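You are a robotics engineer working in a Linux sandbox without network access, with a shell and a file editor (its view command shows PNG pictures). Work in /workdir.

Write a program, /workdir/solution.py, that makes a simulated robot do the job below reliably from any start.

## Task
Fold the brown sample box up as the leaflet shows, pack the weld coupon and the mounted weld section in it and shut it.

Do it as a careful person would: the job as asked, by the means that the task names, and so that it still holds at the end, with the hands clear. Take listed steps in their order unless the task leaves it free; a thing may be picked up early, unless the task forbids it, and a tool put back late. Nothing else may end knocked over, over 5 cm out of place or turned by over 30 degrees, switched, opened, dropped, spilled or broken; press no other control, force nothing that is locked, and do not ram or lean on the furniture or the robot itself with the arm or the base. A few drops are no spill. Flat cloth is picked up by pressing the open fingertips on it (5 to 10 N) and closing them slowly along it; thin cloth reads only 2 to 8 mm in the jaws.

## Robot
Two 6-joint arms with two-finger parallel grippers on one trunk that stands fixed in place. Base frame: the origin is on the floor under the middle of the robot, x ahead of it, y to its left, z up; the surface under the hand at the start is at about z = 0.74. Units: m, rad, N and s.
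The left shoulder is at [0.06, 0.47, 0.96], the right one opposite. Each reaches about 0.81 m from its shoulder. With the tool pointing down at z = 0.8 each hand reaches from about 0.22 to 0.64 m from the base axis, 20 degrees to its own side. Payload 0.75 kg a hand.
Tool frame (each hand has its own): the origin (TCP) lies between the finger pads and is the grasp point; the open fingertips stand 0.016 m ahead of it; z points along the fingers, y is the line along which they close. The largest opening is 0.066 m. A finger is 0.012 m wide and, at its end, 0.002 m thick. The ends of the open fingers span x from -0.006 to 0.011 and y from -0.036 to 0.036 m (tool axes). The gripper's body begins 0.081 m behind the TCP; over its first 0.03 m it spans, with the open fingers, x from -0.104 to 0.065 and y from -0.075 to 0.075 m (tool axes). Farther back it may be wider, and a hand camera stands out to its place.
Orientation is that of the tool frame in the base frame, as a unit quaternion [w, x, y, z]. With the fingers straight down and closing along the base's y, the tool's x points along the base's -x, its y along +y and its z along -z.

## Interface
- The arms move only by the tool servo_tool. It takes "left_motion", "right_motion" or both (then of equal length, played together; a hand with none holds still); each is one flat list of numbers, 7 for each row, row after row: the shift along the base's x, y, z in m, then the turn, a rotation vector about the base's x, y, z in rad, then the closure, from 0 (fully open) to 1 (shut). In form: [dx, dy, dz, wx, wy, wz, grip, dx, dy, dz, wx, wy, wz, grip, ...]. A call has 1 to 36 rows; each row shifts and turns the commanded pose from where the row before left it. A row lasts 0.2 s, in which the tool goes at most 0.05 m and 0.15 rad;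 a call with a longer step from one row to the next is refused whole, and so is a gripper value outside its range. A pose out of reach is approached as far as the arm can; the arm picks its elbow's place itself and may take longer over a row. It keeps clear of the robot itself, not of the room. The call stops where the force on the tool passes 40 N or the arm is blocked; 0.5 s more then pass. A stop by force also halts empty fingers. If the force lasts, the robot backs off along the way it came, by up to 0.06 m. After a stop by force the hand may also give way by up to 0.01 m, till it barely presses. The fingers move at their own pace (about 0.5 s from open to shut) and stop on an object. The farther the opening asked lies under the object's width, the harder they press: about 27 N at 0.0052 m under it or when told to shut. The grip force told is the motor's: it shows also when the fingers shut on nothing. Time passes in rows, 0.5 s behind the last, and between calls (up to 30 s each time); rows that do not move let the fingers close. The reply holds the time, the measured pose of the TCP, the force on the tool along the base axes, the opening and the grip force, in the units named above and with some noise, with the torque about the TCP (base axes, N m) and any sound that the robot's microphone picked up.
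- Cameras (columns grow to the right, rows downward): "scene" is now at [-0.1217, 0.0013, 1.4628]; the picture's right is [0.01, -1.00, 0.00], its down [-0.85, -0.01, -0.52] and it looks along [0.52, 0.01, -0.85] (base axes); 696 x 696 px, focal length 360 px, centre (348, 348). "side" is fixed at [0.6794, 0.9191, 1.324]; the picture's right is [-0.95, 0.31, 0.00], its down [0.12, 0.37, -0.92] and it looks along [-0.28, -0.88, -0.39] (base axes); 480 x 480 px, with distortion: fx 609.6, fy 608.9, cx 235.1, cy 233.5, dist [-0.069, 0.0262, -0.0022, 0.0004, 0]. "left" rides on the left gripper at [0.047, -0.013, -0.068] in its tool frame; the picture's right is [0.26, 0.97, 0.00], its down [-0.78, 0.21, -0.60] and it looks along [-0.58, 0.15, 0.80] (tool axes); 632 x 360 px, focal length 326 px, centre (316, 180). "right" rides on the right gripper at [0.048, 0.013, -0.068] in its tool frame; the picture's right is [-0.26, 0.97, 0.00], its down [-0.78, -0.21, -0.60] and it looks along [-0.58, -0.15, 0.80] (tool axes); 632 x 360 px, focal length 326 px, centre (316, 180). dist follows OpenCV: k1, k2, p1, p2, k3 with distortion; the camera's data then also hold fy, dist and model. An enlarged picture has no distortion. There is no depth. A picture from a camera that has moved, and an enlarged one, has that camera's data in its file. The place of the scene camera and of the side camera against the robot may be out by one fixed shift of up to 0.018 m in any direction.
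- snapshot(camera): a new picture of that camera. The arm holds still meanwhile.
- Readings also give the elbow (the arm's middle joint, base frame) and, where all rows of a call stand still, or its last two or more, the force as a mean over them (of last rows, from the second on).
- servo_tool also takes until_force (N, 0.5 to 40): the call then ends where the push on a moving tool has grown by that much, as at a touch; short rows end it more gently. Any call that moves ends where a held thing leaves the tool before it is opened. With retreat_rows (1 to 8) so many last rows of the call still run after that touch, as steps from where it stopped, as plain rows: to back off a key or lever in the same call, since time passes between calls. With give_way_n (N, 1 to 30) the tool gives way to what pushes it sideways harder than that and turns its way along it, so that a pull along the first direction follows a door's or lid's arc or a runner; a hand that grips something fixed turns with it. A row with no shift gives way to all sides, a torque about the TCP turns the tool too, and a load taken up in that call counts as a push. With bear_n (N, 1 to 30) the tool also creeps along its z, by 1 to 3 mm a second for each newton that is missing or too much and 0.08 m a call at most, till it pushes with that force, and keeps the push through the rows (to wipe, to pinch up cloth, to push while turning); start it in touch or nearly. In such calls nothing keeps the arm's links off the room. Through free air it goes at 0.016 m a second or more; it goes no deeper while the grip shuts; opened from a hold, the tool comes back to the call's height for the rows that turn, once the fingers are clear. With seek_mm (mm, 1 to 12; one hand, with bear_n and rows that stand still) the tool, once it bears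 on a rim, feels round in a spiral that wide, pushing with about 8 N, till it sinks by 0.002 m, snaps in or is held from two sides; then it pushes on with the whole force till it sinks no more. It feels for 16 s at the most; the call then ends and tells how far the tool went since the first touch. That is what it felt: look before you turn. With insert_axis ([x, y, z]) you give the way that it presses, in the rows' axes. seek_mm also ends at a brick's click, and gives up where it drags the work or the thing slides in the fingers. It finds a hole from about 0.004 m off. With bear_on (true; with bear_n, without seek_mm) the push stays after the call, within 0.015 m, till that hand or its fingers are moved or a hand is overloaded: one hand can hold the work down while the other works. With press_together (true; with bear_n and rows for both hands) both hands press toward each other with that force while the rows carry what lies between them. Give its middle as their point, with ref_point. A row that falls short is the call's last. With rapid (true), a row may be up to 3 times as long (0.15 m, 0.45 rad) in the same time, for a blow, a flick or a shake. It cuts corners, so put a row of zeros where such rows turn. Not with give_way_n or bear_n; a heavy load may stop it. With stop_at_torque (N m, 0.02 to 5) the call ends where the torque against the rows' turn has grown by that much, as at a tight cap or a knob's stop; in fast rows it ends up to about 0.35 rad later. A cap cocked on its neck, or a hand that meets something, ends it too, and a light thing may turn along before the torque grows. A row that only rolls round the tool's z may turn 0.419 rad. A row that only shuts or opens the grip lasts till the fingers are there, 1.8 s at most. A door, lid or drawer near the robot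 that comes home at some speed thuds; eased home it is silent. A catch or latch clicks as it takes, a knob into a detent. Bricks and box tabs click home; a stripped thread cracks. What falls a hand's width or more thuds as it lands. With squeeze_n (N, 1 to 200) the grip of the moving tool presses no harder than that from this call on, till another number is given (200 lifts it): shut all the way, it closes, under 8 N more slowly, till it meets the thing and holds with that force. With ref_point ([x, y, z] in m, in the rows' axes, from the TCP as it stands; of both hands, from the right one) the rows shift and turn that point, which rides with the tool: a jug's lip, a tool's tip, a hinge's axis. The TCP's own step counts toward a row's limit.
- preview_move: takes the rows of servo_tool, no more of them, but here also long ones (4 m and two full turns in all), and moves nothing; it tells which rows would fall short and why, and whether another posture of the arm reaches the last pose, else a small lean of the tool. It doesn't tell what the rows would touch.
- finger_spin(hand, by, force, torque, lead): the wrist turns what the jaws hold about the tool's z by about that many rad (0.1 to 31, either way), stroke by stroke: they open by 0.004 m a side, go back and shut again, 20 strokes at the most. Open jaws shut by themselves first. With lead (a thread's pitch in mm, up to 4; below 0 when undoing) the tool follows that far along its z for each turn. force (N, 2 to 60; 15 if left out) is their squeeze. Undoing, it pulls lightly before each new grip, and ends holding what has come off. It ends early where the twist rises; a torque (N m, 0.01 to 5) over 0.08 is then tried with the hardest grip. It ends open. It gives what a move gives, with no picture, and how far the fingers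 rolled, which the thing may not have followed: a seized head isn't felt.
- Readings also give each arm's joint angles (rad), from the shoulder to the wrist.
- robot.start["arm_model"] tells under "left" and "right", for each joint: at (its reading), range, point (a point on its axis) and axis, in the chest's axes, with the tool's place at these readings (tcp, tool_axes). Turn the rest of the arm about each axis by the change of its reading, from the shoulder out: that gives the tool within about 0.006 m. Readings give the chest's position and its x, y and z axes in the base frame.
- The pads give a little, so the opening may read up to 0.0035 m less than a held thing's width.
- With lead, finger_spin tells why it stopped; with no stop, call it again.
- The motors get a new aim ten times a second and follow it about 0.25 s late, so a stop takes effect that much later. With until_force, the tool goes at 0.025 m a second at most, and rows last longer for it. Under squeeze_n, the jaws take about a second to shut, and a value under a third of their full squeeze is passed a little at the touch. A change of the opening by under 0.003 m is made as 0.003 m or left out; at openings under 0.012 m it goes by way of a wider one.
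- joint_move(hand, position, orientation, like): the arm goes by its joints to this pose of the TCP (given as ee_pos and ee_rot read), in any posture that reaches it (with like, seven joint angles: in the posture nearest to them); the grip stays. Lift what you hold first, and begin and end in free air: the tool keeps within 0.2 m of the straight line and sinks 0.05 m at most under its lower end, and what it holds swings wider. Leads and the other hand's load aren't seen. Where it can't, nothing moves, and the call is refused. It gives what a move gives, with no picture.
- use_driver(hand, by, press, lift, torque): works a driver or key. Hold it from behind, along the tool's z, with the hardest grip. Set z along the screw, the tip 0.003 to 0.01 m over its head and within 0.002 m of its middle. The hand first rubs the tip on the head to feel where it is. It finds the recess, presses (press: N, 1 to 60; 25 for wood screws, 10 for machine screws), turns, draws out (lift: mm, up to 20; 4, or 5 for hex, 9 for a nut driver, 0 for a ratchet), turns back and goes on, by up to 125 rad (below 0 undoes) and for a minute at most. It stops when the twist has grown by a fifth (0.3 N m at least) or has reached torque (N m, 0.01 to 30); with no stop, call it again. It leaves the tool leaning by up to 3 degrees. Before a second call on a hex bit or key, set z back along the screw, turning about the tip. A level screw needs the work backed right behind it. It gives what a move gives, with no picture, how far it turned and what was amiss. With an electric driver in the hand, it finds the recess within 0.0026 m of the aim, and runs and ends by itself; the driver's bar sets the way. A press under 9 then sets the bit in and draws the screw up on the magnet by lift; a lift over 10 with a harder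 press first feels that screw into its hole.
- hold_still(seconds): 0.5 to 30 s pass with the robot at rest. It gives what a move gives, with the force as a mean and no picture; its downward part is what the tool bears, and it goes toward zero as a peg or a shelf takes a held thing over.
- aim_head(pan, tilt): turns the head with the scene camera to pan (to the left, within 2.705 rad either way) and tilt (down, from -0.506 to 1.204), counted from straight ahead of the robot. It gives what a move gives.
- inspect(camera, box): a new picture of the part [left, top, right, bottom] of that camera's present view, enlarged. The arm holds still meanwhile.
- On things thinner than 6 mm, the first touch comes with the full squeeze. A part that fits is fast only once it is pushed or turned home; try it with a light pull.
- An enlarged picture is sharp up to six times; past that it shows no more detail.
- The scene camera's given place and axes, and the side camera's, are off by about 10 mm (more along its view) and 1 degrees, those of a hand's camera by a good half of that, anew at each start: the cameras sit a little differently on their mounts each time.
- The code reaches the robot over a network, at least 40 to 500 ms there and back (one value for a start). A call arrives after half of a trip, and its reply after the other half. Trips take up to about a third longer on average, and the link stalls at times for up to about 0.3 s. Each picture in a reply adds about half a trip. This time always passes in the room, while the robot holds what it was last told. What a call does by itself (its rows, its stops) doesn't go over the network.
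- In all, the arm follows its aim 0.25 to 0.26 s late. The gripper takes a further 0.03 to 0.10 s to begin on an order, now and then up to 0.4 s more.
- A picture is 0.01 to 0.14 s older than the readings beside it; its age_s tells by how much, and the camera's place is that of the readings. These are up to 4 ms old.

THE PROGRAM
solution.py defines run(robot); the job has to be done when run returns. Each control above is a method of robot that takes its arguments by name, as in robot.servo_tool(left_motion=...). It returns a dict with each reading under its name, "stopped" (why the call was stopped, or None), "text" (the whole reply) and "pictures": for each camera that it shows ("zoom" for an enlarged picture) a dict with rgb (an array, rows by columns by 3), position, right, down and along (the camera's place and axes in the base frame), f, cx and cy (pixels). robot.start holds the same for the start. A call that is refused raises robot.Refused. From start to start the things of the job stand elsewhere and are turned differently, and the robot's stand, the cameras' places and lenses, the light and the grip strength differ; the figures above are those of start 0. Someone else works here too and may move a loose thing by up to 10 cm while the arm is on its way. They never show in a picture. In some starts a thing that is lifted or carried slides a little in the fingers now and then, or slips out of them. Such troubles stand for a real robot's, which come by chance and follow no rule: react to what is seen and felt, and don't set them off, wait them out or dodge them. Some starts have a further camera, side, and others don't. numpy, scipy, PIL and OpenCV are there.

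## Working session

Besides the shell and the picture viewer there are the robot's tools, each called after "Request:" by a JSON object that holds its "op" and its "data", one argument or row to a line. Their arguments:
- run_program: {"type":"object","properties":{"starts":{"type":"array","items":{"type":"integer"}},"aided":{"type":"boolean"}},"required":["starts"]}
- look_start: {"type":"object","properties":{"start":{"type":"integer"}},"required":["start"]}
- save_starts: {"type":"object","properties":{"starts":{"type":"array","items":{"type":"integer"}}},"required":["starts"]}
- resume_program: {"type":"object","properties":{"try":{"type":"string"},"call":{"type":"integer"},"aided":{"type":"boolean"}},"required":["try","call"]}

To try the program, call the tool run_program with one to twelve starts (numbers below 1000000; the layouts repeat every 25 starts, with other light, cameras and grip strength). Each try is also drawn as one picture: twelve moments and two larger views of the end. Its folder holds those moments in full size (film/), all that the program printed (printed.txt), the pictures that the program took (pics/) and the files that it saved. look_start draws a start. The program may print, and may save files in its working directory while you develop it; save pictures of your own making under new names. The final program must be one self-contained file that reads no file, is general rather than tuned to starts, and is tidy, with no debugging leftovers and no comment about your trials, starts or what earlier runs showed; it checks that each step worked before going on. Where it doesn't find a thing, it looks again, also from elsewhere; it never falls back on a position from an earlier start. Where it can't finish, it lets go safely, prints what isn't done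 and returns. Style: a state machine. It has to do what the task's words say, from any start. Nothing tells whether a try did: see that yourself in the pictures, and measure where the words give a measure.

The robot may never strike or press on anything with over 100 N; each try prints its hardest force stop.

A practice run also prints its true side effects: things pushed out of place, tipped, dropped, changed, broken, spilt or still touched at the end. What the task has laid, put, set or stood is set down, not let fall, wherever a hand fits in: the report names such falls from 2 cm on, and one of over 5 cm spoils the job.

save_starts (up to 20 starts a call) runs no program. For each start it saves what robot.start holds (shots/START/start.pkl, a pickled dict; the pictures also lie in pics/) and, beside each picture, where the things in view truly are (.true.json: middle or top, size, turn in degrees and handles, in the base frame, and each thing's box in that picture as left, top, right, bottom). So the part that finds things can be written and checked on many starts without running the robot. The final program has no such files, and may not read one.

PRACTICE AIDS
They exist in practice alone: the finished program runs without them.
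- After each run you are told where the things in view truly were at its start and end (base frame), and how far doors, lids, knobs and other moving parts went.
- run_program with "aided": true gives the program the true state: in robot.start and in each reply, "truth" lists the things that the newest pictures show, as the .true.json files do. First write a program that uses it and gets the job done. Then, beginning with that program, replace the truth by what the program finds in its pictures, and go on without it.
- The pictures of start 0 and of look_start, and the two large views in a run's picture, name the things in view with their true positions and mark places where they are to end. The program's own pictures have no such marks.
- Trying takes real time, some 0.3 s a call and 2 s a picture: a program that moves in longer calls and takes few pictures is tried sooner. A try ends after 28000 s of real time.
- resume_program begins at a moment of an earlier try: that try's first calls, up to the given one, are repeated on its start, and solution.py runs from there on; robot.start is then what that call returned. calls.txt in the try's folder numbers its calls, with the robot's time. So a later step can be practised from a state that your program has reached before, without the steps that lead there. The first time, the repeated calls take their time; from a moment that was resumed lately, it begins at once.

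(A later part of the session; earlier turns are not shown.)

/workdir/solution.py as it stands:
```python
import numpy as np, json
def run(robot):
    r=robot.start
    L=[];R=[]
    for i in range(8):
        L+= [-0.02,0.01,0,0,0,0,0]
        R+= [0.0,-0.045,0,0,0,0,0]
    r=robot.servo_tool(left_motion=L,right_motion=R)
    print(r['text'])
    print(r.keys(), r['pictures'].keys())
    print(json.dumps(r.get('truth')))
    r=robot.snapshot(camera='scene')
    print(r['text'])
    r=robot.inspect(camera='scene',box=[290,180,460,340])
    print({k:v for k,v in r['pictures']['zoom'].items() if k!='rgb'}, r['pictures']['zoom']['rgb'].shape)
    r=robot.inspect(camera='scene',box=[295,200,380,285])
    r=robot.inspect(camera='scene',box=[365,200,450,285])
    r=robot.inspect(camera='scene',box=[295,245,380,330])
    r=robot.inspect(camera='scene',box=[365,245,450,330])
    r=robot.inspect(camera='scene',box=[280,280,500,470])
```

```bash
cd /workdir; ls -R runs/003_start16; cat runs/003_start16/calls.txt; head -c 3000 runs/003_start16/printed.txt; ls runs
```

```text
runs/003_start16:
calls.txt
film
film.png
pics
printed.txt
solution.py

runs/003_start16/film:
00_0s.png
01_0s.png
02_0s.png
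03_2s.png
04_2s.png
05_2s.png
06_2s.png
07_2s.png
08_2s.png
09_3s.png
10_3s.png
11_3s.png

runs/003_start16/pics:
000_left.json
000_left.png
000_right.json
000_right.png
000_scene.json
000_scene.png
000_side.json
000_side.png
002_scene.json
002_scene.png
003_zoom.json
003_zoom.png
004_zoom.json
004_zoom.png
005_zoom.json
005_zoom.png
006_zoom.json
006_zoom.png
007_zoom.json
007_zoom.png
008_zoom.json
008_zoom.png
1 2.2 s servo_tool
2 2.3 s snapshot
3 2.4 s inspect
4 2.5 s inspect
5 2.6 s inspect
6 2.7 s inspect
7 2.8 s inspect
8 2.9 s inspect
time_s: 2.2
left_ee_pos: [0.2185, 0.3998, 0.9789]
left_ee_rot: [0.0, 0.002, 1.0, 0.0]
left_force: [2.4, -1.4, 0.1]
left_moment: [-0.03, -0.15, 0.01]
left_gripper_width: 0.0661
left_grip_force: 0.0
left_joint angles: [0.415, -0.599, 0.0, 2.381, 0.002, 1.361, 0.412]
left_elbow: [-0.0501, 0.5179, 1.241]
right_ee_pos: [0.3415, -0.4398, 1.015]
right_ee_rot: [-0.011, -0.002, 1.0, 0.001]
right_force: [5.2, 0.6, 0.6]
right_moment: [0.01, 0.14, -0.06]
right_gripper_width: 0.0661
right_grip_force: 0.1
right_joint angles: [0.105, -0.222, 0.0, 1.963, 0.003, 1.424, 0.099]
right_elbow: [0.052, -0.4711, 1.266]
left joints allow a turn about the tool's z of: [3.316, -2.618]
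right joints allow a turn about the tool's z of: [2.967, -3.142]
chest position: [-0.0, 0.0001, 0.9599]
chest axes: [[1.0, 0.0, 0.0], [0.0, 1.0, 0.0], [0.0, 0.0, 1.0]]
head pan, tilt: [0.007, 0.838]
dict_keys(['stopped', 'text', 'time_s', 'left_ee_pos', 'left_ee_rot', 'left_force', 'left_moment', 'left_gripper_width', 'left_grip_force', 'left_joint angles', 'left_elbow', 'right_ee_pos', 'right_ee_rot', 'right_force', 'right_moment', 'right_gripper_width', 'right_grip_force', 'right_joint angles', 'right_elbow', "left joints allow a turn about the tool's z of", "right joints allow a turn about the tool's z of", 'chest position', 'chest axes', 'head pan, tilt', 'truth', 'pictures']) dict_keys([])
[{"name": "brown sample box", "centre": [0.466, -0.05, 0.741], "size": [0.183, 0.163, 0.003], "yaw": -162.0, "tilt": 0, "foot_top_z": [0.74, 0.743]}, {"name": "weld coupon", "centre": [0.49, 0.306, 0.749], "size": [0.08, 0.042, 0.019], "yaw": -148.0, "tilt": 0, "foot_top_z": [0.74, 0.759]}, {"name": "brown sample box inside", "top": [0.466, -0.051, 0.743], "size": [0.156, 0.126], "yaw": -162.0}, {"name": "mounted weld section", "centre": [0.512, 0.216, 0.749], "size": [0.04, 0.04, 0.019], "yaw": 113.0, "tilt": 0, "foot_top_z": [0.74, 0.759]}, {"name": "brown sample box right lid wing", "centre": [0.43, -0.281, 0.741], "handles": [[0.42, -0.296, 0.741]], "moves": "turns", "axis": [-0.31, 0.95, 0.0], "pivot": [0.446, -0.273, 0.741], "now": 0.0, "shut_open": [90.0, 0.0]}, {"name": "brown sample box lid flap", "centre": [0.558, -0.337, 0.741], "handles": [[0.562, -0.349, 0.741]], "moves": "turns", "axis": [-0.95, -0.31, 0.0], "pivot": [0.552, -0.319, 0.741], "now": 0.0, "shut_open": [90.0, 0.0]}, {"name": "brown sample box right back ear", "centre": [0.388, -0.185, 0.741], "handles":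 [[0.398, -0.203, 0.741]], "moves": "turns", "axis": [-0.95, -0.31, 0.0], "pivot": [0.379, -0.16, 0.741], "now": 0.0, "shut_open": [90.0, 0.0]}, {"name": "brown sample box lid", "centre": [0.529, -0.246, 0.741], "moves": "turns", "axis": [-0.95, -0.31, 0.0], "pivot": [0.505, -0.173, 0.741], "now": 0.0, "shut_open": [90.0, 0.0]}, {"name": "brown sample box back wall", "centre": [0.498, -0.15, 0.741], "moves": "turns", "axis": [-0.95, -0.31, 0.0], "pivot": [0.491, -0.127, 0.741], "now": -0.0, "shut_open": [90.0, 0.0]}, {"name": "003_start16
```

View /workdir/runs/003_start16/pics/003_zoom.png

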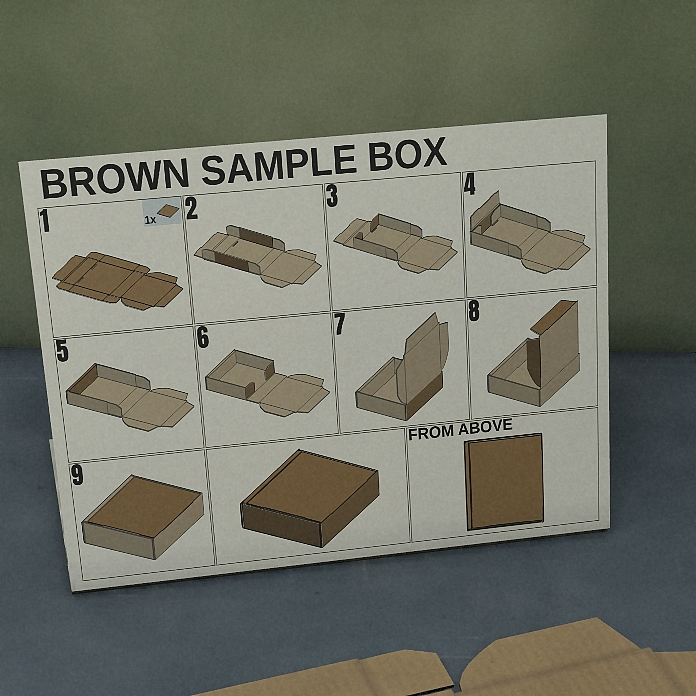

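View /workdir/runs/003_start16/pics/008_zoom.png

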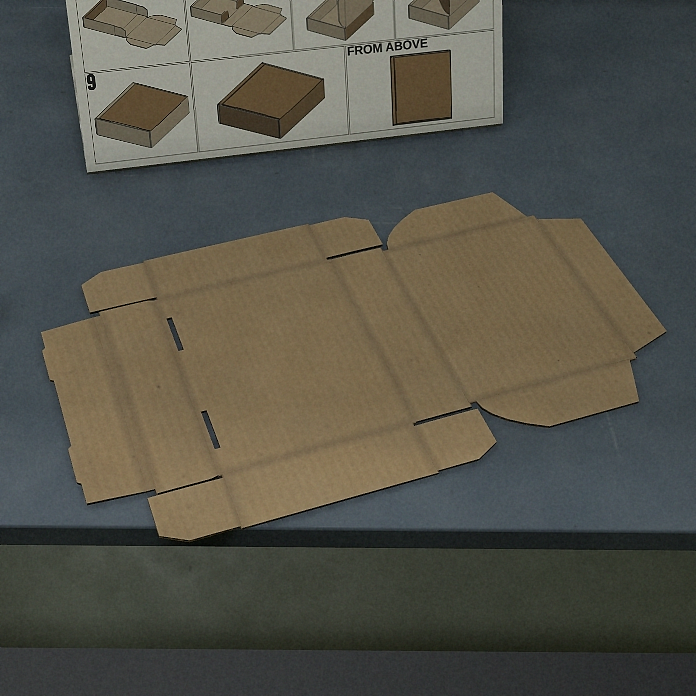

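```bash
cd /workdir; python3 -c "
import cv2,numpy as np
I=[cv2.imread(f'runs/003_start16/pics/00{i}_zoom.png') for i in (4,5,6,7)]
cv2.imwrite('/tmp/a.png',np.vstack([np.hstack(I[:2]),np.hstack(I[2:])]))"
```

```text
(no output)
```

View /tmp/a.png

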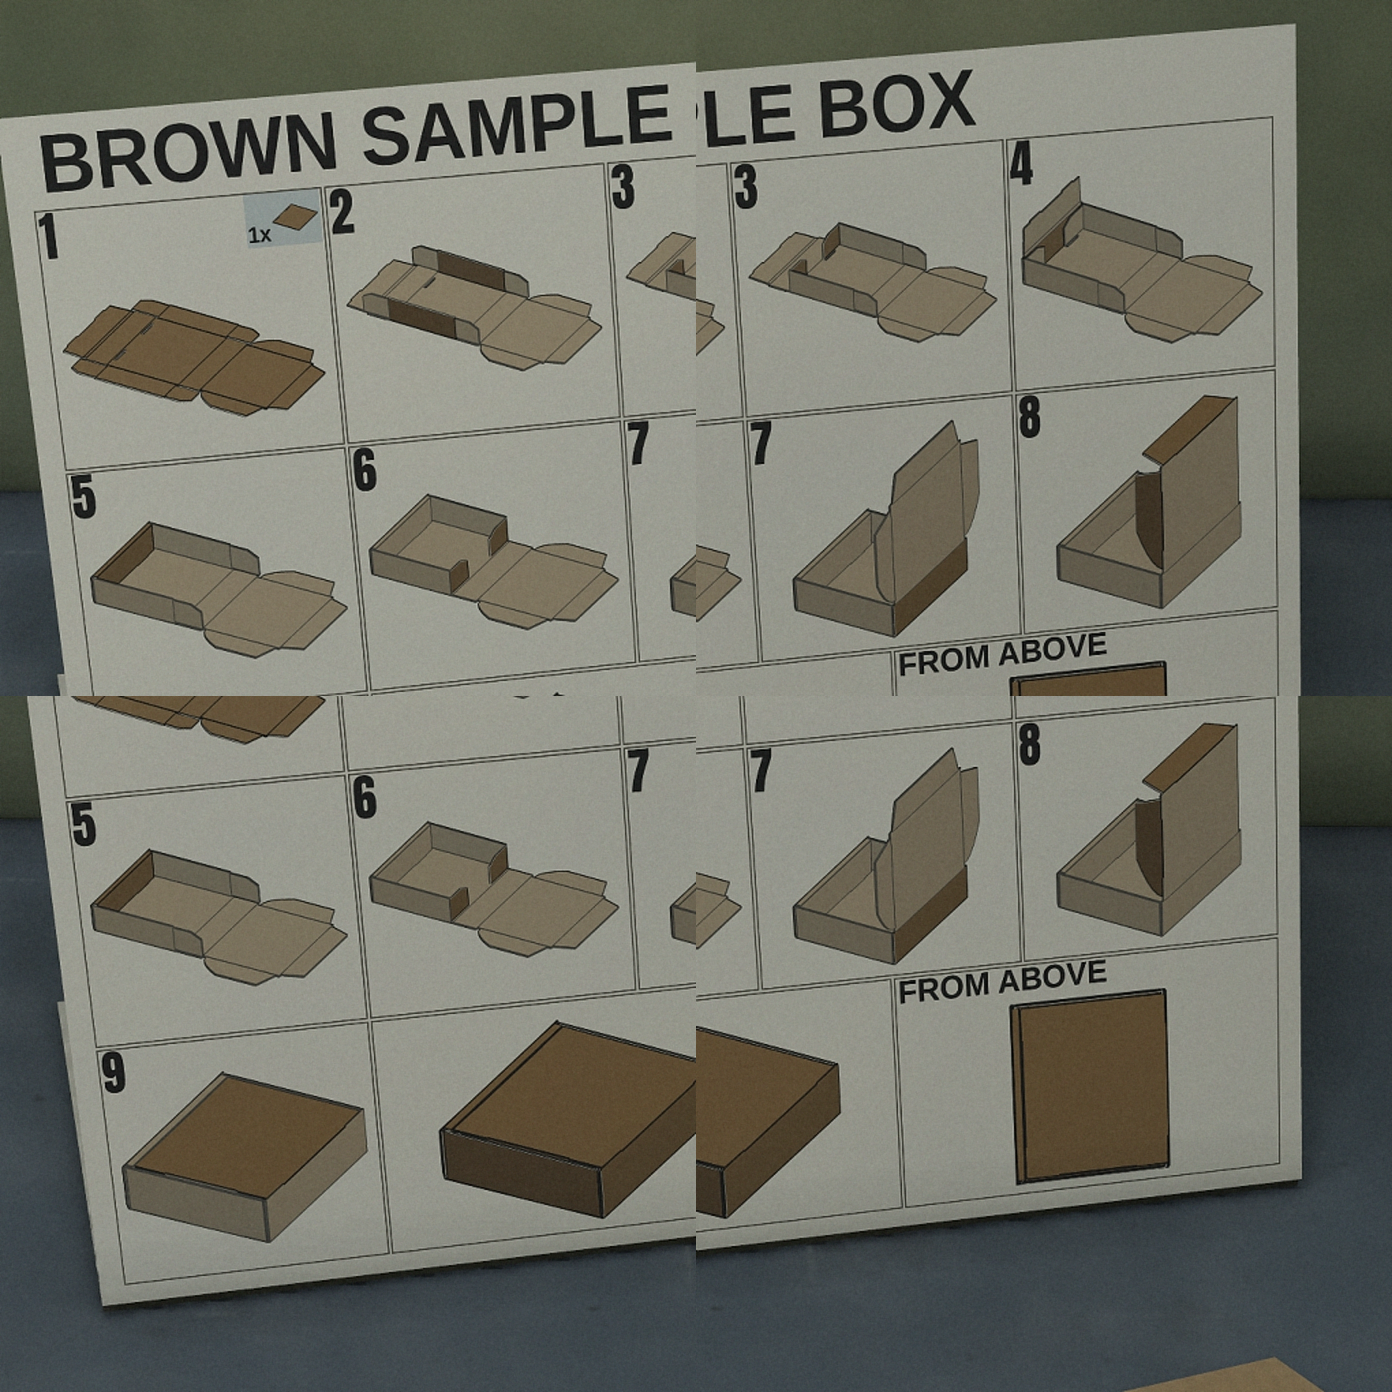

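```bash
cd /workdir; python3 - <<'E'
import json,glob,os,numpy as np,cv2
from collections import defaultdict
D=defaultdict(list)
for s in range(25):
    T={}
    for f in glob.glob(f'shots/{s}/pics/*.true.json'):
        for t in json.load(open(f))['things']: T[t['name']]=t
    b=T['brown sample box']
    # refine yaw
    if 'brown sample box lid' in T and 'brown sample box front wall' in T:
        d=np.array(T['brown sample box lid']['centre'])-T['brown sample box front wall']['centre']
        y=np.arctan2(d[1],d[0])-np.pi/2
    else: y=np.radians(b['yaw'])
    R=np.array([[np.cos(y),-np.sin(y),0],[np.sin(y),np.cos(y),0],[0,0,1]])
    c=np.array(b['centre'])
    for n,t in T.items():
        if 'brown' in n:
            for k in('centre','pivot','top'):
                if k in t: D[n,k].append(R.T@(np.array(t[k])-c))
            if 'handles' in t: D[n,'h'].append(R.T@(np.array(t['handles'][0])-c))
            if 'axis' in t: D[n,'axis'].append(R.T@(np.array(t['axis'])))
for k in sorted(D): print(k,len(D[k]),np.round(np.mean(D[k],0)*1000,1),np.round(np.std(D[k],0)*1000,1))
E
```

```text
('brown sample box', 'centre') 25 [0. 0. 0.] [0. 0. 0.]
('brown sample box back wall', 'axis') 25 [999.9   1.    0. ] [3.  2.9 0. ]
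('brown sample box back wall', 'centre') 25 [-1.00e-01  1.06e+02  0.00e+00] [0.4 0.5 0. ]
('brown sample box back wall', 'pivot') 25 [-0.  81.7  0. ] [0.5 0.4 0. ]
('brown sample box front wall', 'axis') 25 [-999.9   -1.     0. ] [3.  2.9 0. ]
('brown sample box front wall', 'centre') 25 [   0.  -105.7    0. ] [0.4 0.5 0. ]
('brown sample box front wall', 'pivot') 25 [  0.1 -81.4   0. ] [0.5 0.5 0. ]
('brown sample box inner wall', 'axis') 20 [-1000.     -1.2     0. ] [2.9 3.  0. ]
('brown sample box inner wall', 'centre') 20 [   0.  -159.9    0. ] [0.4 0.4 0. ]
('brown sample box inner wall', 'h') 20 [ 1.000e-01 -1.756e+02  0.000e+00] [0.4 0.5 0. ]
('brown sample box inner wall', 'pivot') 20 [ 1.000e-01 -1.363e+02  0.000e+00] [0.5 0.5 0. ]
('brown sample box inside', 'top') 25 [0.  1.9 2. ] [0.4 0.4 0. ]
('brown sample box left back ear', 'axis') 25 [999.9   1.    0. ] [3.  2.9 0. ]
('brown sample box left back ear', 'centre') 25 [-115.5  105.3    0. ] [0.4 0.5 0. ]
('brown sample box left back ear', 'h') 25 [-105.8  125.7    0. ] [0.4 0.5 0. ]
('brown sample box left back ear', 'pivot') 25 [-116.3   78.4    0. ] [0.5 0.5 0. ]
('brown sample box left front ear', 'axis') 18 [-999.8   -2.1    0. ] [2.8 2.6 0. ]
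('brown sample box left front ear', 'centre') 18 [-115.4 -107.5    0. ] [0.4 0.4 0. ]
('brown sample box left front ear', 'h') 18 [-105.9 -130.     0. ] [0.4 0.5 0. ]
('brown sample box left front ear', 'pivot') 18 [-116.1  -78.     0. ] [0.4 0.4 0. ]
('brown sample box left lid wing', 'axis') 12 [1.000e-01 9.994e+02 0.000e+00] [2.6 3.5 0. ]
('brown sample box left lid wing', 'centre') 12 [-105.6  209.7    0. ] [0.6 0.4 0. ]
('brown sample box left lid wing', 'h') 12 [-118.9  220.7    0. ] [0.6 0.4 0. ]
('brown sample box left lid wing', 'pivot') 12 [-87.  206.6   0. ] [0.5 0.5 0. ]
('brown sample box left side', 'axis') 24 [  -1.1 1000.1    0. ] [3. 3. 0.]
('brown sample box left side', 'centre') 24 [-115.7    0.     0. ] [0.4 0.5 0. ]
('brown sample box left side', 'pivot') 24 [-91.6   0.1   0. ] [0.5 0.4 0. ]
('brown sample box lid', 'axis') 25 [999.9   1.    0. ] [3.  2.9 0. ]
('brown sample box lid', 'centre') 25 [  0.  206.5   0. ] [0.4 0.4 0. ]
('brown sample box lid', 'pivot') 25 [1.000e-01 1.297e+02 0.000e+00] [0.5 0.5 0. ]
('brown sample box lid flap', 'axis') 8 [ 1.0012e+03 -7.0000e-01  0.0000e+00] [3.1 1.3 0. ]
('brown sample box lid flap', 'centre') 8 [-1.000e-01  3.023e+02  0.000e+00] [0.7 0.4 0. ]
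('brown sample box lid flap', 'h') 8 [-2.000e-01  3.145e+02  0.000e+00] [0.8 0.3 0. ]
('brown sample box lid flap', 'pivot') 8 [-1.000e-01  2.826e+02  0.000e+00] [0.8 0.4 0. ]
('brown sample box right back ear', 'axis') 24 [999.8   1.1   0. ] [3. 3. 0.]
('brown sample box right back ear', 'centre') 24 [115.4 105.4   0. ] [0.4 0.5 0. ]
('brown sample box right back ear', 'h') 24 [111.3 125.8   0. ] [0.5 0.5 0. ]
('brown sample box right back ear', 'pivot') 24 [116.3  78.3   0. ] [0.4 0.4 0. ]
('brown sample box right front ear', 'axis') 23 [-1.e+03 -9.e-01  0.e+00] [2.9 3.  0. ]
('brown sample box right front ear', 'centre') 23 [ 115.6 -107.2    0. ] [0.4 0.4 0. ]
('brown sample box right front ear', 'h') 23 [ 111.2 -130.1    0. ] [0.4 0.5 0. ]
('brown sample box right front ear', 'pivot') 23 [116.2 -78.    0. ] [0.4 0.4 0. ]
('brown sample box right lid wing', 'axis') 22 [   1.  -999.8    0. ] [3.1 3.  0. ]
('brown sample box right lid wing', 'centre') 22 [105.5 209.6   0. ] [0.5 0.5 0. ]
('brown sample box right lid wing', 'h') 22 [119.  220.5   0. ] [0.4 0.4 0. ]
('brown sample box right lid wing', 'pivot') 22 [ 87.  206.4   0. ] [0.5 0.4 0. ]
('brown sample box right side', 'axis') 25 [   1.  -999.9    0. ] [2.9 3.  0. ]
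('brown sample box right side', 'centre') 25 [1.157e+02 1.000e-01 0.000e+00] [0.4 0.5 0. ]
('brown sample box right side', 'pivot') 25 [91.5  0.1  0. ] [0.4 0.4 0. ]
('brown sample box wall top', 'axis') 22 [-1.0001e+03 -1.0000e+00  0.0000e+00] [2.7 2.9 0. ]
('brown sample box wall top', 'centre') 22 [  -0.  -133.1    0. ] [0.5 0.4 0. ]
('brown sample box wall top', 'pivot') 22 [ 1.000e-01 -1.296e+02  0.000e+00] [0.3 0.4 0. ]
```

```bash
cd /workdir; python3 - <<'E'
import cv2,numpy as np
ims=[cv2.imread(f'shots/{s}/pics/000_scene.png') for s in range(25)]
ims=[cv2.resize(i[150:600,100:696],(397,300),interpolation=cv2.INTER_AREA) for i in ims]
for s,i in enumerate(ims): cv2.putText(i,str(s),(5,25),0,0.9,(0,0,255),2)
cv2.imwrite('/tmp/a.png',np.vstack([np.hstack(ims[j*5:j*5+5]) for j in range(5)]))
E
```

```text
(no output)
```

View /tmp/a.png

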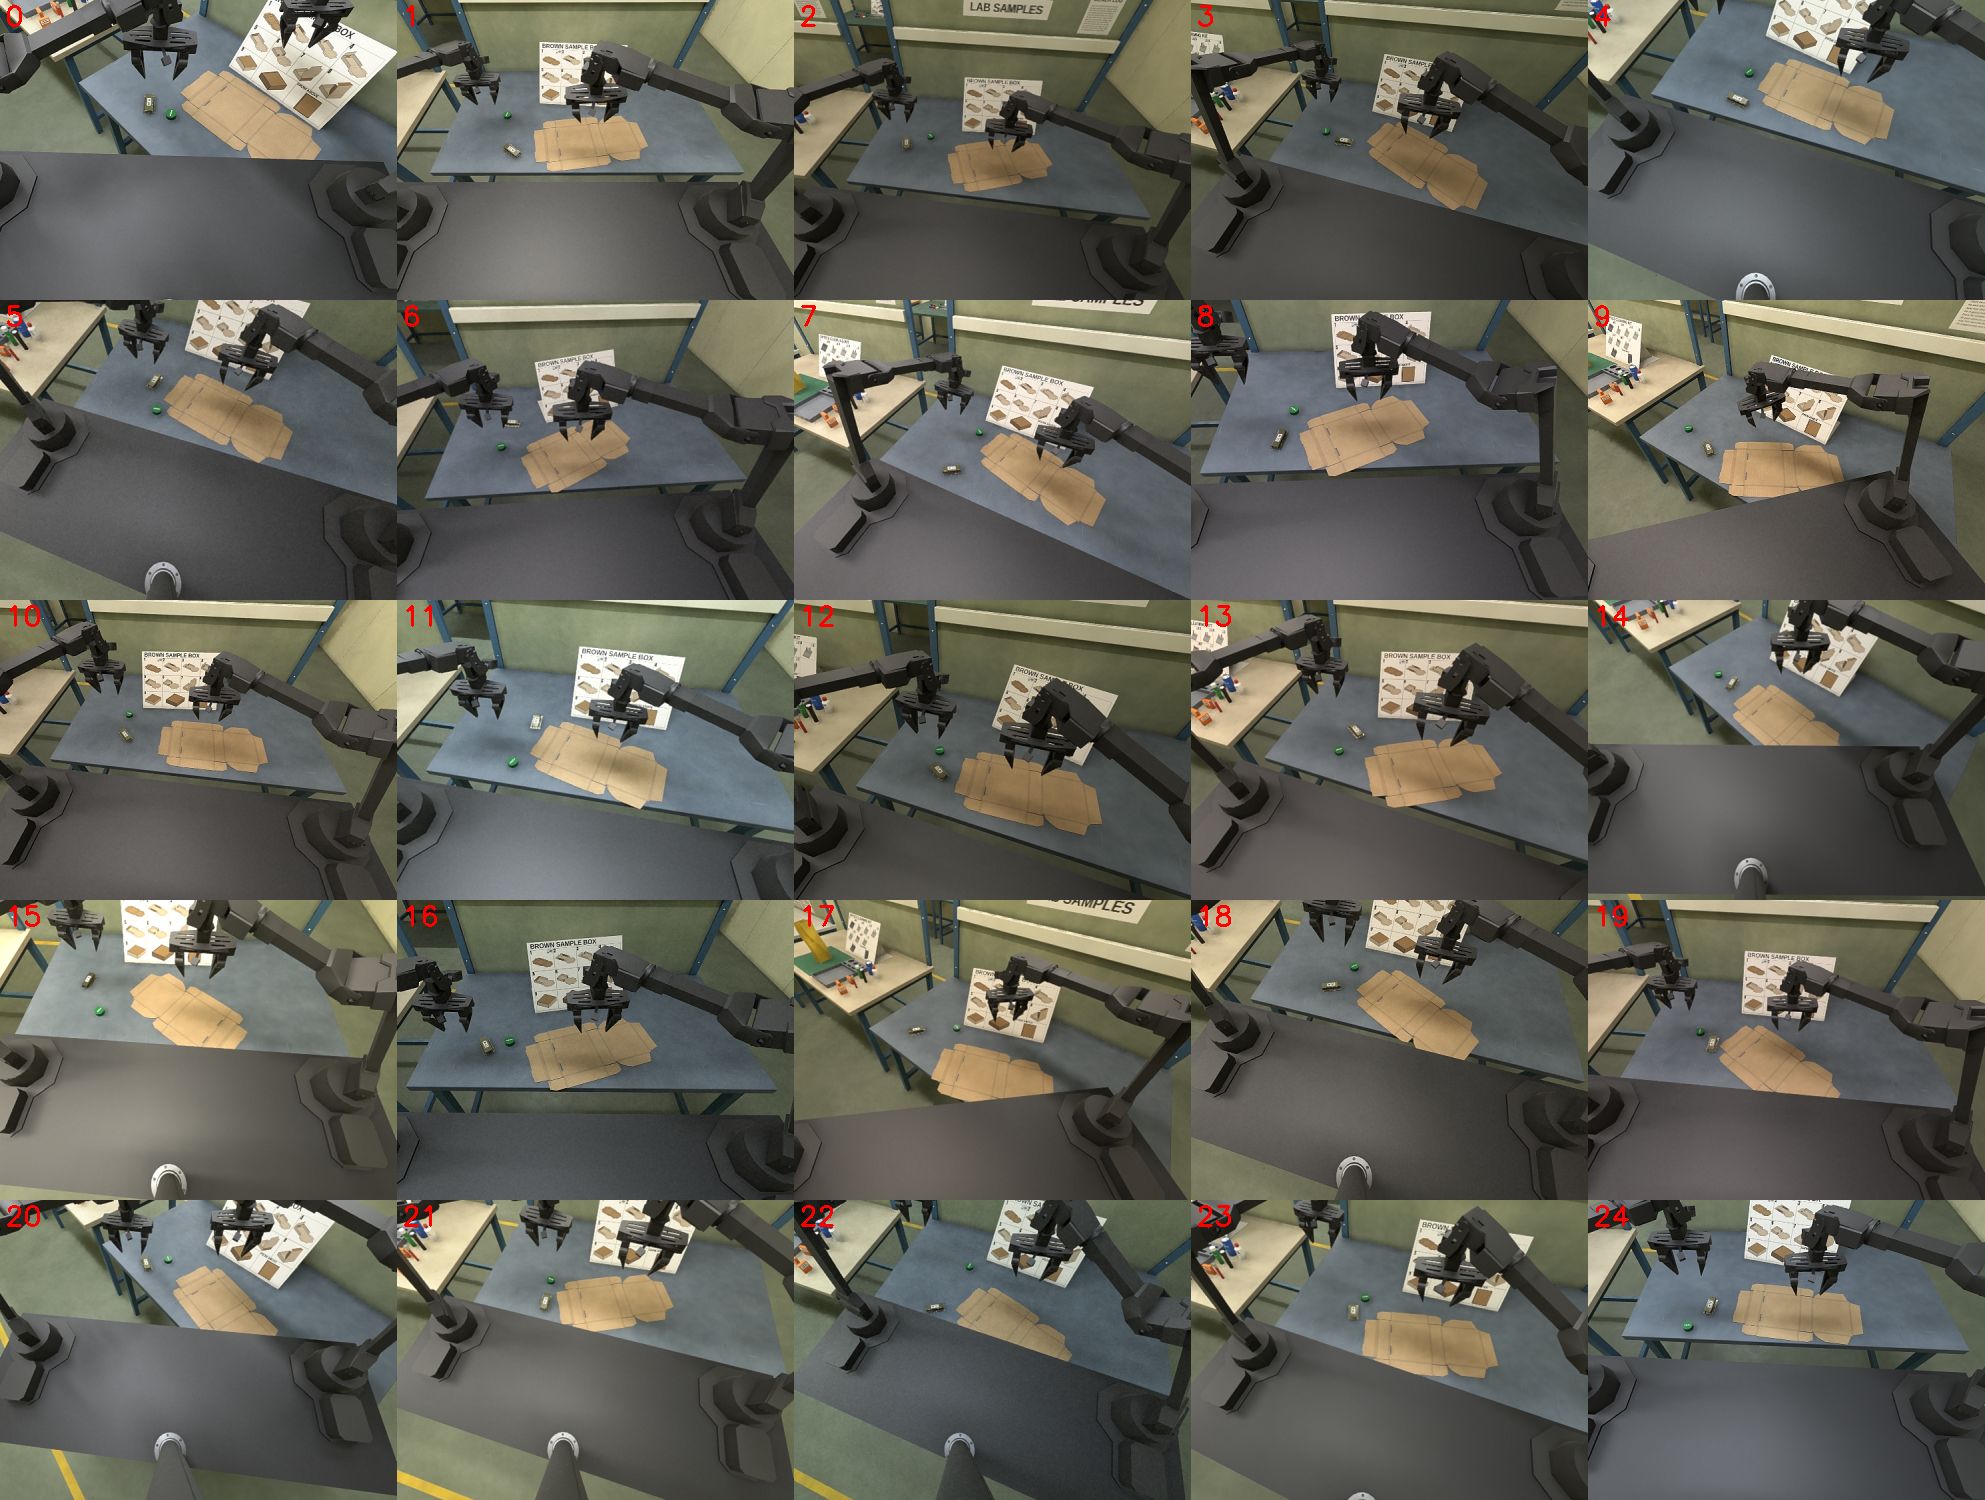

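```bash
mkdir -p /workdir/dev; cd /workdir/dev; cat > kin.py <<'E'
import numpy as np, pickle, json, cv2
from scipy.spatial.transform import Rotation as Rot

def unit(v):
    v=np.asarray(v,float); return v/np.linalg.norm(v)
def rot(v): return Rot.from_rotvec(np.asarray(v,float)).as_matrix()
def rotvec(R): return Rot.from_matrix(R).as_rotvec()
def q2R(q): return Rot.from_quat([q[1],q[2],q[3],q[0]]).as_matrix()
def R2q(R):
    q=Rot.from_matrix(R).as_quat(); return [float(q[3]),float(q[0]),float(q[1]),float(q[2])]
def Rz(a): c,s=np.cos(a),np.sin(a); return np.array([[c,-s,0],[s,c,0],[0,0,1.]])
def Ry(a): c,s=np.cos(a),np.sin(a); return np.array([[c,0,s],[0,1.,0],[-s,0,c]])
def Rx(a): c,s=np.cos(a),np.sin(a); return np.array([[1.,0,0],[0,c,-s],[0,s,c]])
def frame(z,y):
    z=unit(z); y=np.asarray(y,float); y=unit(y-z*(y@z)); return np.column_stack([np.cross(y,z),y,z])
SH={'left':np.array([0.06,0.47,0.96]),'right':np.array([0.06,-0.47,0.96])}
L1=np.hypot(0.06,0.3);L2=0.3;L3=0.1997;OFF=np.arctan2(0.06,0.3)
LIM=np.array([[-3.054,3.054],[-1.815,1.2217],[0.035,3.106],[-3.054,3.054],[-1.8326,2.199],[-3.054,3.054]])
def six(hand,q7):
    s=-1 if hand=='left' else 1
    return np.array([s*q7[0],q7[1],q7[3],s*q7[4],q7[5],s*q7[6]])
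def fk(hand,q):
    A=Rz(q[0]); e=SH[hand]+A@Ry(q[1]+OFF)@[0,0,L1]
    B=A@Ry(q[1]+q[2]); w=e+B@[0,0,L2]
    R=B@Rz(q[3])@Ry(q[4])@Rz(q[5])
    return w+R[:,2]*L3,R,e,w
def ik(hand,p,R):
    w=p-R[:,2]*L3-SH[hand]; d=np.linalg.norm(w)
    q0=np.arctan2(w[1],w[0]); c=(d*d-L1*L1-L2*L2)/(2*L1*L2)
    if c>1: return None
    el=np.arccos(c); a=np.arctan2(np.hypot(w[0],w[1]),w[2])-np.arctan2(L2*np.sin(el),L1+L2*c)
    q1=a-OFF; q2=el+OFF
    M=(Rz(q0)@Ry(q1+q2)).T@R
    q4=np.arccos(np.clip(M[2,2],-1,1)); q3=np.arctan2(M[1,2],M[0,2]); q5=np.arctan2(M[2,1],-M[2,0])
    return np.array([q0,q1,q2,q3,q4,q5])
E
cat > base.py <<'E'
class Bot:
    def __init__(s,robot,cmd=None):
        s.robot=robot; s.r=robot.start; s.log=[]
        s.cmd={h:[np.array(s.r[h+'_ee_pos']),q2R(s.r[h+'_ee_rot']),1-s.r[h+'_gripper_width']/0.066] for h in SH}
        for h in SH: s.cmd[h][2]=float(np.clip(round(s.cmd[h][2],1),0,1))
        s.note('start',s.r)
    def note(s,tag,r,**k):
        d={a:b for a,b in r.items() if a not in('pictures',)}
        d['pics']={c:{a:b for a,b in p.items() if a!='rgb'} for c,p in r.get('pictures',{}).items()}
        d['tag']=tag; d['cmd']={h:[np.copy(x) for x in s.cmd[h]] for h in SH}; d.update(k); s.log.append(d)
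        pickle.dump(s.log,open('log.pkl','wb'))
    def pos(s,h): return np.array(s.r[h+'_ee_pos'])
    def R(s,h): return q2R(s.r[h+'_ee_rot'])
    def rows(s,h,way,step,turn):
        p,R,g=s.cmd[h]; out=[]
        for w in way:
            p2=p if w[0] is None else np.asarray(w[0],float); R2=R if w[1] is None else w[1]; g2=g if len(w)<3 or w[2] is None else w[2]
            v=rotvec(R2@R.T); n=int(max(1,np.ceil(np.linalg.norm(p2-p)/step-1e-9),np.ceil(np.linalg.norm(v)/turn-1e-9)))
            for i in range(n): out.append(list((p2-p)/n)+list(v/n)+[g+(g2-g)*(i+1)/n])
            p,R,g=p2,R2,g2
        return out
    def go(s,left=None,right=None,step=0.04,turn=0.14,tag='',**k):
        rows={h:s.rows(h,w,step,turn) for h,w in(('left',left),('right',right)) if w}
        n=max(len(r) for r in rows.values())
        for h,r in rows.items(): r+= [[0]*6+[r[-1][6]]]*(n-len(r))
        for a in range(0,n,36):
            s.r=s.robot.servo_tool(**{h+'_motion':[float(x) for row in r[a:a+36] for x in row] for h,r in rows.items()},**k)
            for h,r in rows.items():
                for row in r[a:a+36]:
                    s.cmd[h]=[s.cmd[h][0]+row[:3],rot(row[3:6])@s.cmd[h][1],row[6]]
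            s.note(tag,s.r)
            extra=[l for l in s.r['text'].split('\n') if not l.startswith(('left_','right_','left joints','right joints','chest','head','time_s'))]
            print(len(s.log)-1,tag,'t',s.r['time_s'],' | '.join(f"{h[0]} err {np.round((s.pos(h)-s.cmd[h][0])*1000,1)} rot {np.round(np.degrees(rotvec(s.R(h)@s.cmd[h][1].T)),1)} F {s.r[h+'_force']} w {s.r[h+'_gripper_width']}" for h in rows),s.r['stopped'] or '',extra or '')
            if s.r['stopped']: break
        return s.r
    def snap(s,c,tag=''):
        r=s.robot.snapshot(camera=c); s.note('snap '+tag,r); s.last=r; return r['pictures'][c]
    def zoom(s,c,box,tag=''):
        r=s.robot.inspect(camera=c,box=[int(b) for b in box]); s.note('zoom '+tag,r); s.last=r; return r['pictures']['zoom']
    def head(s,pan,tilt):
        s.r=s.robot.aim_head(pan=float(pan),tilt=float(tilt)); s.note('head',s.r); return s.r
def proj(c,P):
    d=np.asarray(P,float)-c['position']; z=d@c['along']
    return np.stack([c['cx']+c['f']*(d@c['right'])/z,c['cy']+c.get('fy',c['f'])*(d@c['down'])/z],-1)
def zoom_at(b,cam,c,P,size,tag=''):
    u=proj(c,P); h=size/2*c['f']/((np.asarray(P)-c['position'])@c['along']); H,W=c['rgb'].shape[:2]
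    u=np.clip(u,[h,h],[W-h,H-h])
    return b.zoom(cam,[u[0]-h,u[1]-h,u[0]+h,u[1]+h],tag)
E
cat > mk.sh <<'E'
#!/bin/bash
cd /workdir/dev; cat "$@" > ../solution.py; python3 -m py_compile ../solution.py
E
chmod +x mk.sh
cat > e1.py <<'E'
def run(robot):
    b=Bot(robot)
    D=frame([0,0,-1],[0,1,0])
    b.go(left=[([0.25,0.45,1.0],D)],right=[([0.3,-0.42,1.0],D)])
    for i in range(3): b.go(left=[(None,None)],right=[(None,None)],tag='zero')
    sc=b.snap('scene')
    for P in([0.36,0.06,0.74],[0.52,0.08,0.74],[0.4,-0.12,0.74],[0.58,-0.1,0.74],[0.45,-0.3,0.74],[0.6,-0.26,0.74]):
        zoom_at(b,'scene',sc,P,0.26)
    # gripper views
    al=np.array(sc['along']); P=sc['position']+al*0.62+[0,-0.05,0.0]
    P=np.array([0.36,0.02,1.02]); v=unit(P-sc['position'])
    z=unit(np.cross(v,[0,0,1])*-1); 
    for roll in (0,90,-90):
        R=frame(z,np.cross(z,v))@Rz(np.radians(roll))
        print(ik('right',P,R))
        for g in (0,1):
            b.go(right=[(P,R,g),(None,None),(None,None)])
            zoom_at(b,'scene',sc,P-z*0.07,0.26)
            if roll==0: b.snap('right')
E
./mk.sh kin.py base.py e1.py; python3 - <<'E'
import sys; sys.path.insert(0,'/workdir/dev')
from kin import *
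for s in (0,3,9):
    d=pickle.load(open(f'/workdir/shots/{s}/start.pkl','rb'))
    for h in SH:
        q=six(h,d['arm_model'][h]['at']); p,R,e,w=fk(h,q)
        print(np.round(p-d[h+'_ee_pos'],4),np.round(rotvec(R@q2R(d[h+'_ee_rot']).T),3),np.round(ik(h,p,R)-q,4))
E
```

```text
[ 0.0002 -0.0003 -0.0003] [0.    0.003 0.   ] [ 0. -0.  0. -0. -0.  0.]
[ 0.0003  0.0002 -0.0001] [0.002 0.    0.001] [ 0.  0.  0.  0. -0.  0.]
[ 0.0004 -0.     -0.0001] [-0.     0.001 -0.001] [ 0. -0. -0.  0.  0.  0.]
[ 0.0001  0.0004 -0.0001] [0.001 0.002 0.001] [ 0. -0.  0.  0. -0.  0.]
[ 0.0002  0.0004 -0.0002] [ 0.001  0.001 -0.   ] [0. 0. 0. 0. 0. 0.]
[ 0.0003  0.0003 -0.0001] [-0.001  0.     0.001] [ 0.  0. -0. -0.  0.  0.]
```

Request:
{"op": "run_program", "data": {
  "starts": [16]
}}

```text
start 16: the program ran to its end; ended at 22 s after 25 calls; force stops 0; side effects: none; picture: runs/004_start16/film.png
truly, at the start (base frame, m): brown sample box middle [0.466, -0.05, 0.741], turned -162.0 degrees; weld coupon middle [0.49, 0.306, 0.749], turned -148.0 degrees; brown sample box inside top [0.466, -0.051, 0.743], turned -162.0 degrees; mounted weld section middle [0.512, 0.216, 0.749], turned 113.0 degrees; brown sample box right side middle [0.355, -0.085, 0.741], turned to 0.0 degrees (shut 90.0, open 0.0); brown sample box right front ear middle [0.323, 0.017, 0.741], turned to -0.0 degrees (shut 90.0, open 0.0); brown sample box right back ear middle [0.388, -0.185, 0.741], turned to 0.0 degrees (shut 90.0, open 0.0); brown sample box front wall middle [0.433, 0.051, 0.741], turned to -0.0 degrees (shut 90.0, open 0.0); brown sample box back wall middle [0.498, -0.15, 0.741], turned to -0.0 degrees (shut 90.0, open 0.0); brown sample box inner wall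 middle [0.416, 0.103, 0.741], turned to 0.0 degrees (shut 90.0, open 0.0); brown sample box wall top middle [0.425, 0.077, 0.741], turned to -0.0 degrees (shut 90.0, open 0.0); brown sample box right lid wing middle [0.43, -0.281, 0.741], turned to 0.0 degrees (shut 90.0, open 0.0); brown sample box left side middle [0.576, -0.014, 0.741], turned to 0.0 degrees (shut 90.0, open 0.0); brown sample box lid middle [0.529, -0.246, 0.741], turned to 0.0 degrees (shut 90.0, open 0.0); brown sample box left front ear middle [0.542, 0.088, 0.741], turned to -0.0 degrees (shut 90.0, open 0.0); brown sample box left back ear middle [0.608, -0.114, 0.741], turned to 0.0 degrees (shut 90.0, open 0.0)
truly, at the end (base frame, m): brown sample box middle [0.466, -0.05, 0.741], turned -162.0 degrees; weld coupon middle [0.49, 0.306, 0.749], turned -148.0 degrees; brown sample box inside top [0.466, -0.051, 0.743], turned -162.0 degrees; mounted weld section middle [0.512, 0.216, 0.749], turned 113.0 degrees; brown sample box right front ear middle [0.323, 0.017, 0.741], turned to -0.0 degrees (shut 90.0, open 0.0); brown sample box front wall middle [0.433, 0.051, 0.741], turned to -0.0 degrees (shut 90.0, open 0.0); brown sample box wall top middle [0.425, 0.077, 0.741], turned to -0.0 degrees (shut 90.0, open 0.0); brown sample box right side middle [0.355, -0.085, 0.741], turned to 0.0 degrees (shut 90.0, open 0.0); brown sample box inner wall middle [0.416, 0.103, 0.741], turned to 0.0 degrees (shut 90.0, open 0.0); brown sample box left front ear middle [0.542, 0.088, 0.741], turned to -0.0 degrees (shut 90.0, open 0.0); brown sample box right back ear middle [0.388, -0.185, 0.741], turned to 0.0 degrees (shut 90.0, open 0.0); brown sample box back wall middle [0.498, -0.15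, 0.741], turned to -0.0 degrees (shut 90.0, open 0.0); brown sample box left side middle [0.576, -0.014, 0.741], turned to 0.0 degrees (shut 90.0, open 0.0); brown sample box left back ear middle [0.608, -0.114, 0.741], turned to 0.0 degrees (shut 90.0, open 0.0); brown sample box right lid wing middle [0.43, -0.281, 0.741], turned to 0.0 degrees (shut 90.0, open 0.0); brown sample box lid middle [0.529, -0.246, 0.741], turned to 0.0 degrees (shut 90.0, open 0.0)
truly, parts that move: brown sample box right side turns from 90 (shut) to 0 (open) degrees: 0 at the start, 0 to 0 on the way, 0 at the end; brown sample box right front ear turns from 90 (shut) to 0 (open) degrees: -0 at the start, -0 to -0 on the way, -0 at the end; brown sample box right back ear turns from 90 (shut) to 0 (open) degrees: 0 at the start, 0 to 0 on the way, 0 at the end; brown sample box front wall turns from 90 (shut) to 0 (open) degrees: -0 at the start, -0 to -0 on the way, -0 at the end; brown sample box back wall turns from 90 (shut) to 0 (open) degrees: -0 at the start, -0 to -0 on the way, -0 at the end; brown sample box inner wall turns from 90 (shut) to 0 (open) degrees: 0 at the start, 0 to 0 on the way, 0 at the end; brown sample box wall top turns from 90 (shut) to 0 (open) degrees: -0 at the start, -0 to -0 on the way, -0 at the end; brown sample box right lid wing turns from 90 (shut) to 0 (open) degrees: 0 at the start, 0 to 0 on the way, 0 at the end
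1  t 2.4 l err [ 4.1 -1.6  3.4] rot [-0.3 -0.2 -0. ] F [3.1, -0.6, 0.1] w 0.0661 | r err [-0.1  2.1  4.1] rot [ 0.6 -0.   0.1] F [4.5, 1.0, -0.1] w 0.0661  
2 zero t 3.2 l err [ 4.  -1.6  3.3] rot [-0.3 -0.2 -0. ] F [2.7, -0.7, 0.8] w 0.0661 | r err [-1.1  2.   3.6] rot [0.7 0.1 0.1] F [4.2, 1.2, 0.7] w 0.0661  
3 zero t 4.0 l err [ 3.9 -1.6  3.3] rot [-0.3 -0.2 -0. ] F [3.7, -0.9, -0.1] w 0.0661 | r err [-1.2  2.   3.5] rot [0.7 0.2 0.1] F [3.6, 0.9, 1.0] w 0.0661  
4 zero t 4.7 l err [ 3.8 -1.6  3.2] rot [-0.3 -0.2 -0. ] F [2.1, -0.4, 0.1] w 0.0661 | r err [-1.3  1.3  3.5] rot [0.7 0.2 0.1] F [3.5, 0.7, 0.7] w 0.0661  
[0.75575865 0.45539636 1.77161592 2.05761296 1.02487687 3.12516527]
12  t 10.0 r err [  0.8 -13.1   1.7] rot [-3.   6.1 -1.5] F [-4.5, -3.4, 1.4] w 0.0661  ['right hand out of reach, approached as far as the arm can: row 19 (row 19: joint 6 at its end (1 is at the shoulder); short by 0.011 m and 0.07 rad)']
15  t 11.8 r err [  0.2 -12.5   1.6] rot [-2.9  6.  -1.1] F [-1.9, -3.0, 0.6] w 0.0  
[ 0.75575865  0.45539636  1.77161592  2.05761296  1.02487687 -1.58722371]
18  t 15.4 r err [ -2.6 -10.3   1.4] rot [-2.4  4.   2. ] F [-3.6, -3.2, 1.4] w 0.0661  
20  t 17.1 r err [ -1.9 -10.6   1.2] rot [-2.5  3.9  1.9] F [-0.1, -1.3, -0.3] w 0.0  
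[0.75575865 0.45539636 1.77161592 2.05761296 1.02487687 1.55436894]
22  t 20.1 r err [ 2.6 -8.8 -6.1] rot [-5.9 95.8 -3.7] F [3.2, 3.1, -2.5] w 0.0339  ['right hand out of reach, approached as far as the arm can: row 12 (row 12: joint 6 at its end (1 is at the shoulder); short by 0.001 m and 0.052 rad)']
24  t 21.6 r err [ 2.7 -8.9 -6.1] rot [-5.9 95.8 -3.7] F [3.4, 2.5, -2.8] w 0.0
```

```bash
cd /workdir; ls runs/004_start16 runs/004_start16/pics/*.png; cat > dev/mont.py <<'E'
import sys,cv2,numpy as np
def mont(files,cols,size=None,out='/tmp/a.png',label=True):
    I=[cv2.imread(f) if isinstance(f,str) else f for f in files]
    if size: I=[cv2.resize(i,(size,int(i.shape[0]*size/i.shape[1])),interpolation=cv2.INTER_AREA) for i in I]
    H=max(i.shape[0] for i in I);W=max(i.shape[1] for i in I)
    rows=(len(I)+cols-1)//cols; M=np.zeros((H*rows,W*cols,3),np.uint8)
    for k,i in enumerate(I):
        i=i.copy()
        if label and isinstance(files[k],str): cv2.putText(i,files[k].split('/')[-1][:-4],(4,16),0,0.5,(0,255,255),1)
        M[k//cols*H:k//cols*H+i.shape[0],k%cols*W:k%cols*W+i.shape[1]]=i
    cv2.imwrite(out,M)
if __name__=='__main__': mont(sys.argv[3:],int(sys.argv[1]),int(sys.argv[2]))
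E
python3 dev/mont.py 3 560 $(ls runs/004_start16/pics/0{1[3-9],2}*_{zoom,right}.png | sort)
```

```text
runs/004_start16/pics/000_left.png
runs/004_start16/pics/000_right.png
runs/004_start16/pics/000_scene.png
runs/004_start16/pics/000_side.png
runs/004_start16/pics/005_scene.png
runs/004_start16/pics/006_zoom.png
runs/004_start16/pics/007_zoom.png
runs/004_start16/pics/008_zoom.png
runs/004_start16/pics/009_zoom.png
runs/004_start16/pics/010_zoom.png
runs/004_start16/pics/011_zoom.png
runs/004_start16/pics/014_zoom.png
runs/004_start16/pics/015_right.png
runs/004_start16/pics/017_zoom.png
runs/004_start16/pics/018_right.png
runs/004_start16/pics/021_zoom.png
runs/004_start16/pics/023_zoom.png
runs/004_start16/pics/025_zoom.png
runs/004_start16/pics/028_zoom.png

runs/004_start16:
calls.txt
film
film.png
log.pkl
pics
printed.txt
solution.pyls: cannot access 'runs/004_start16/pics/02*_right.png': No such file or directory
```

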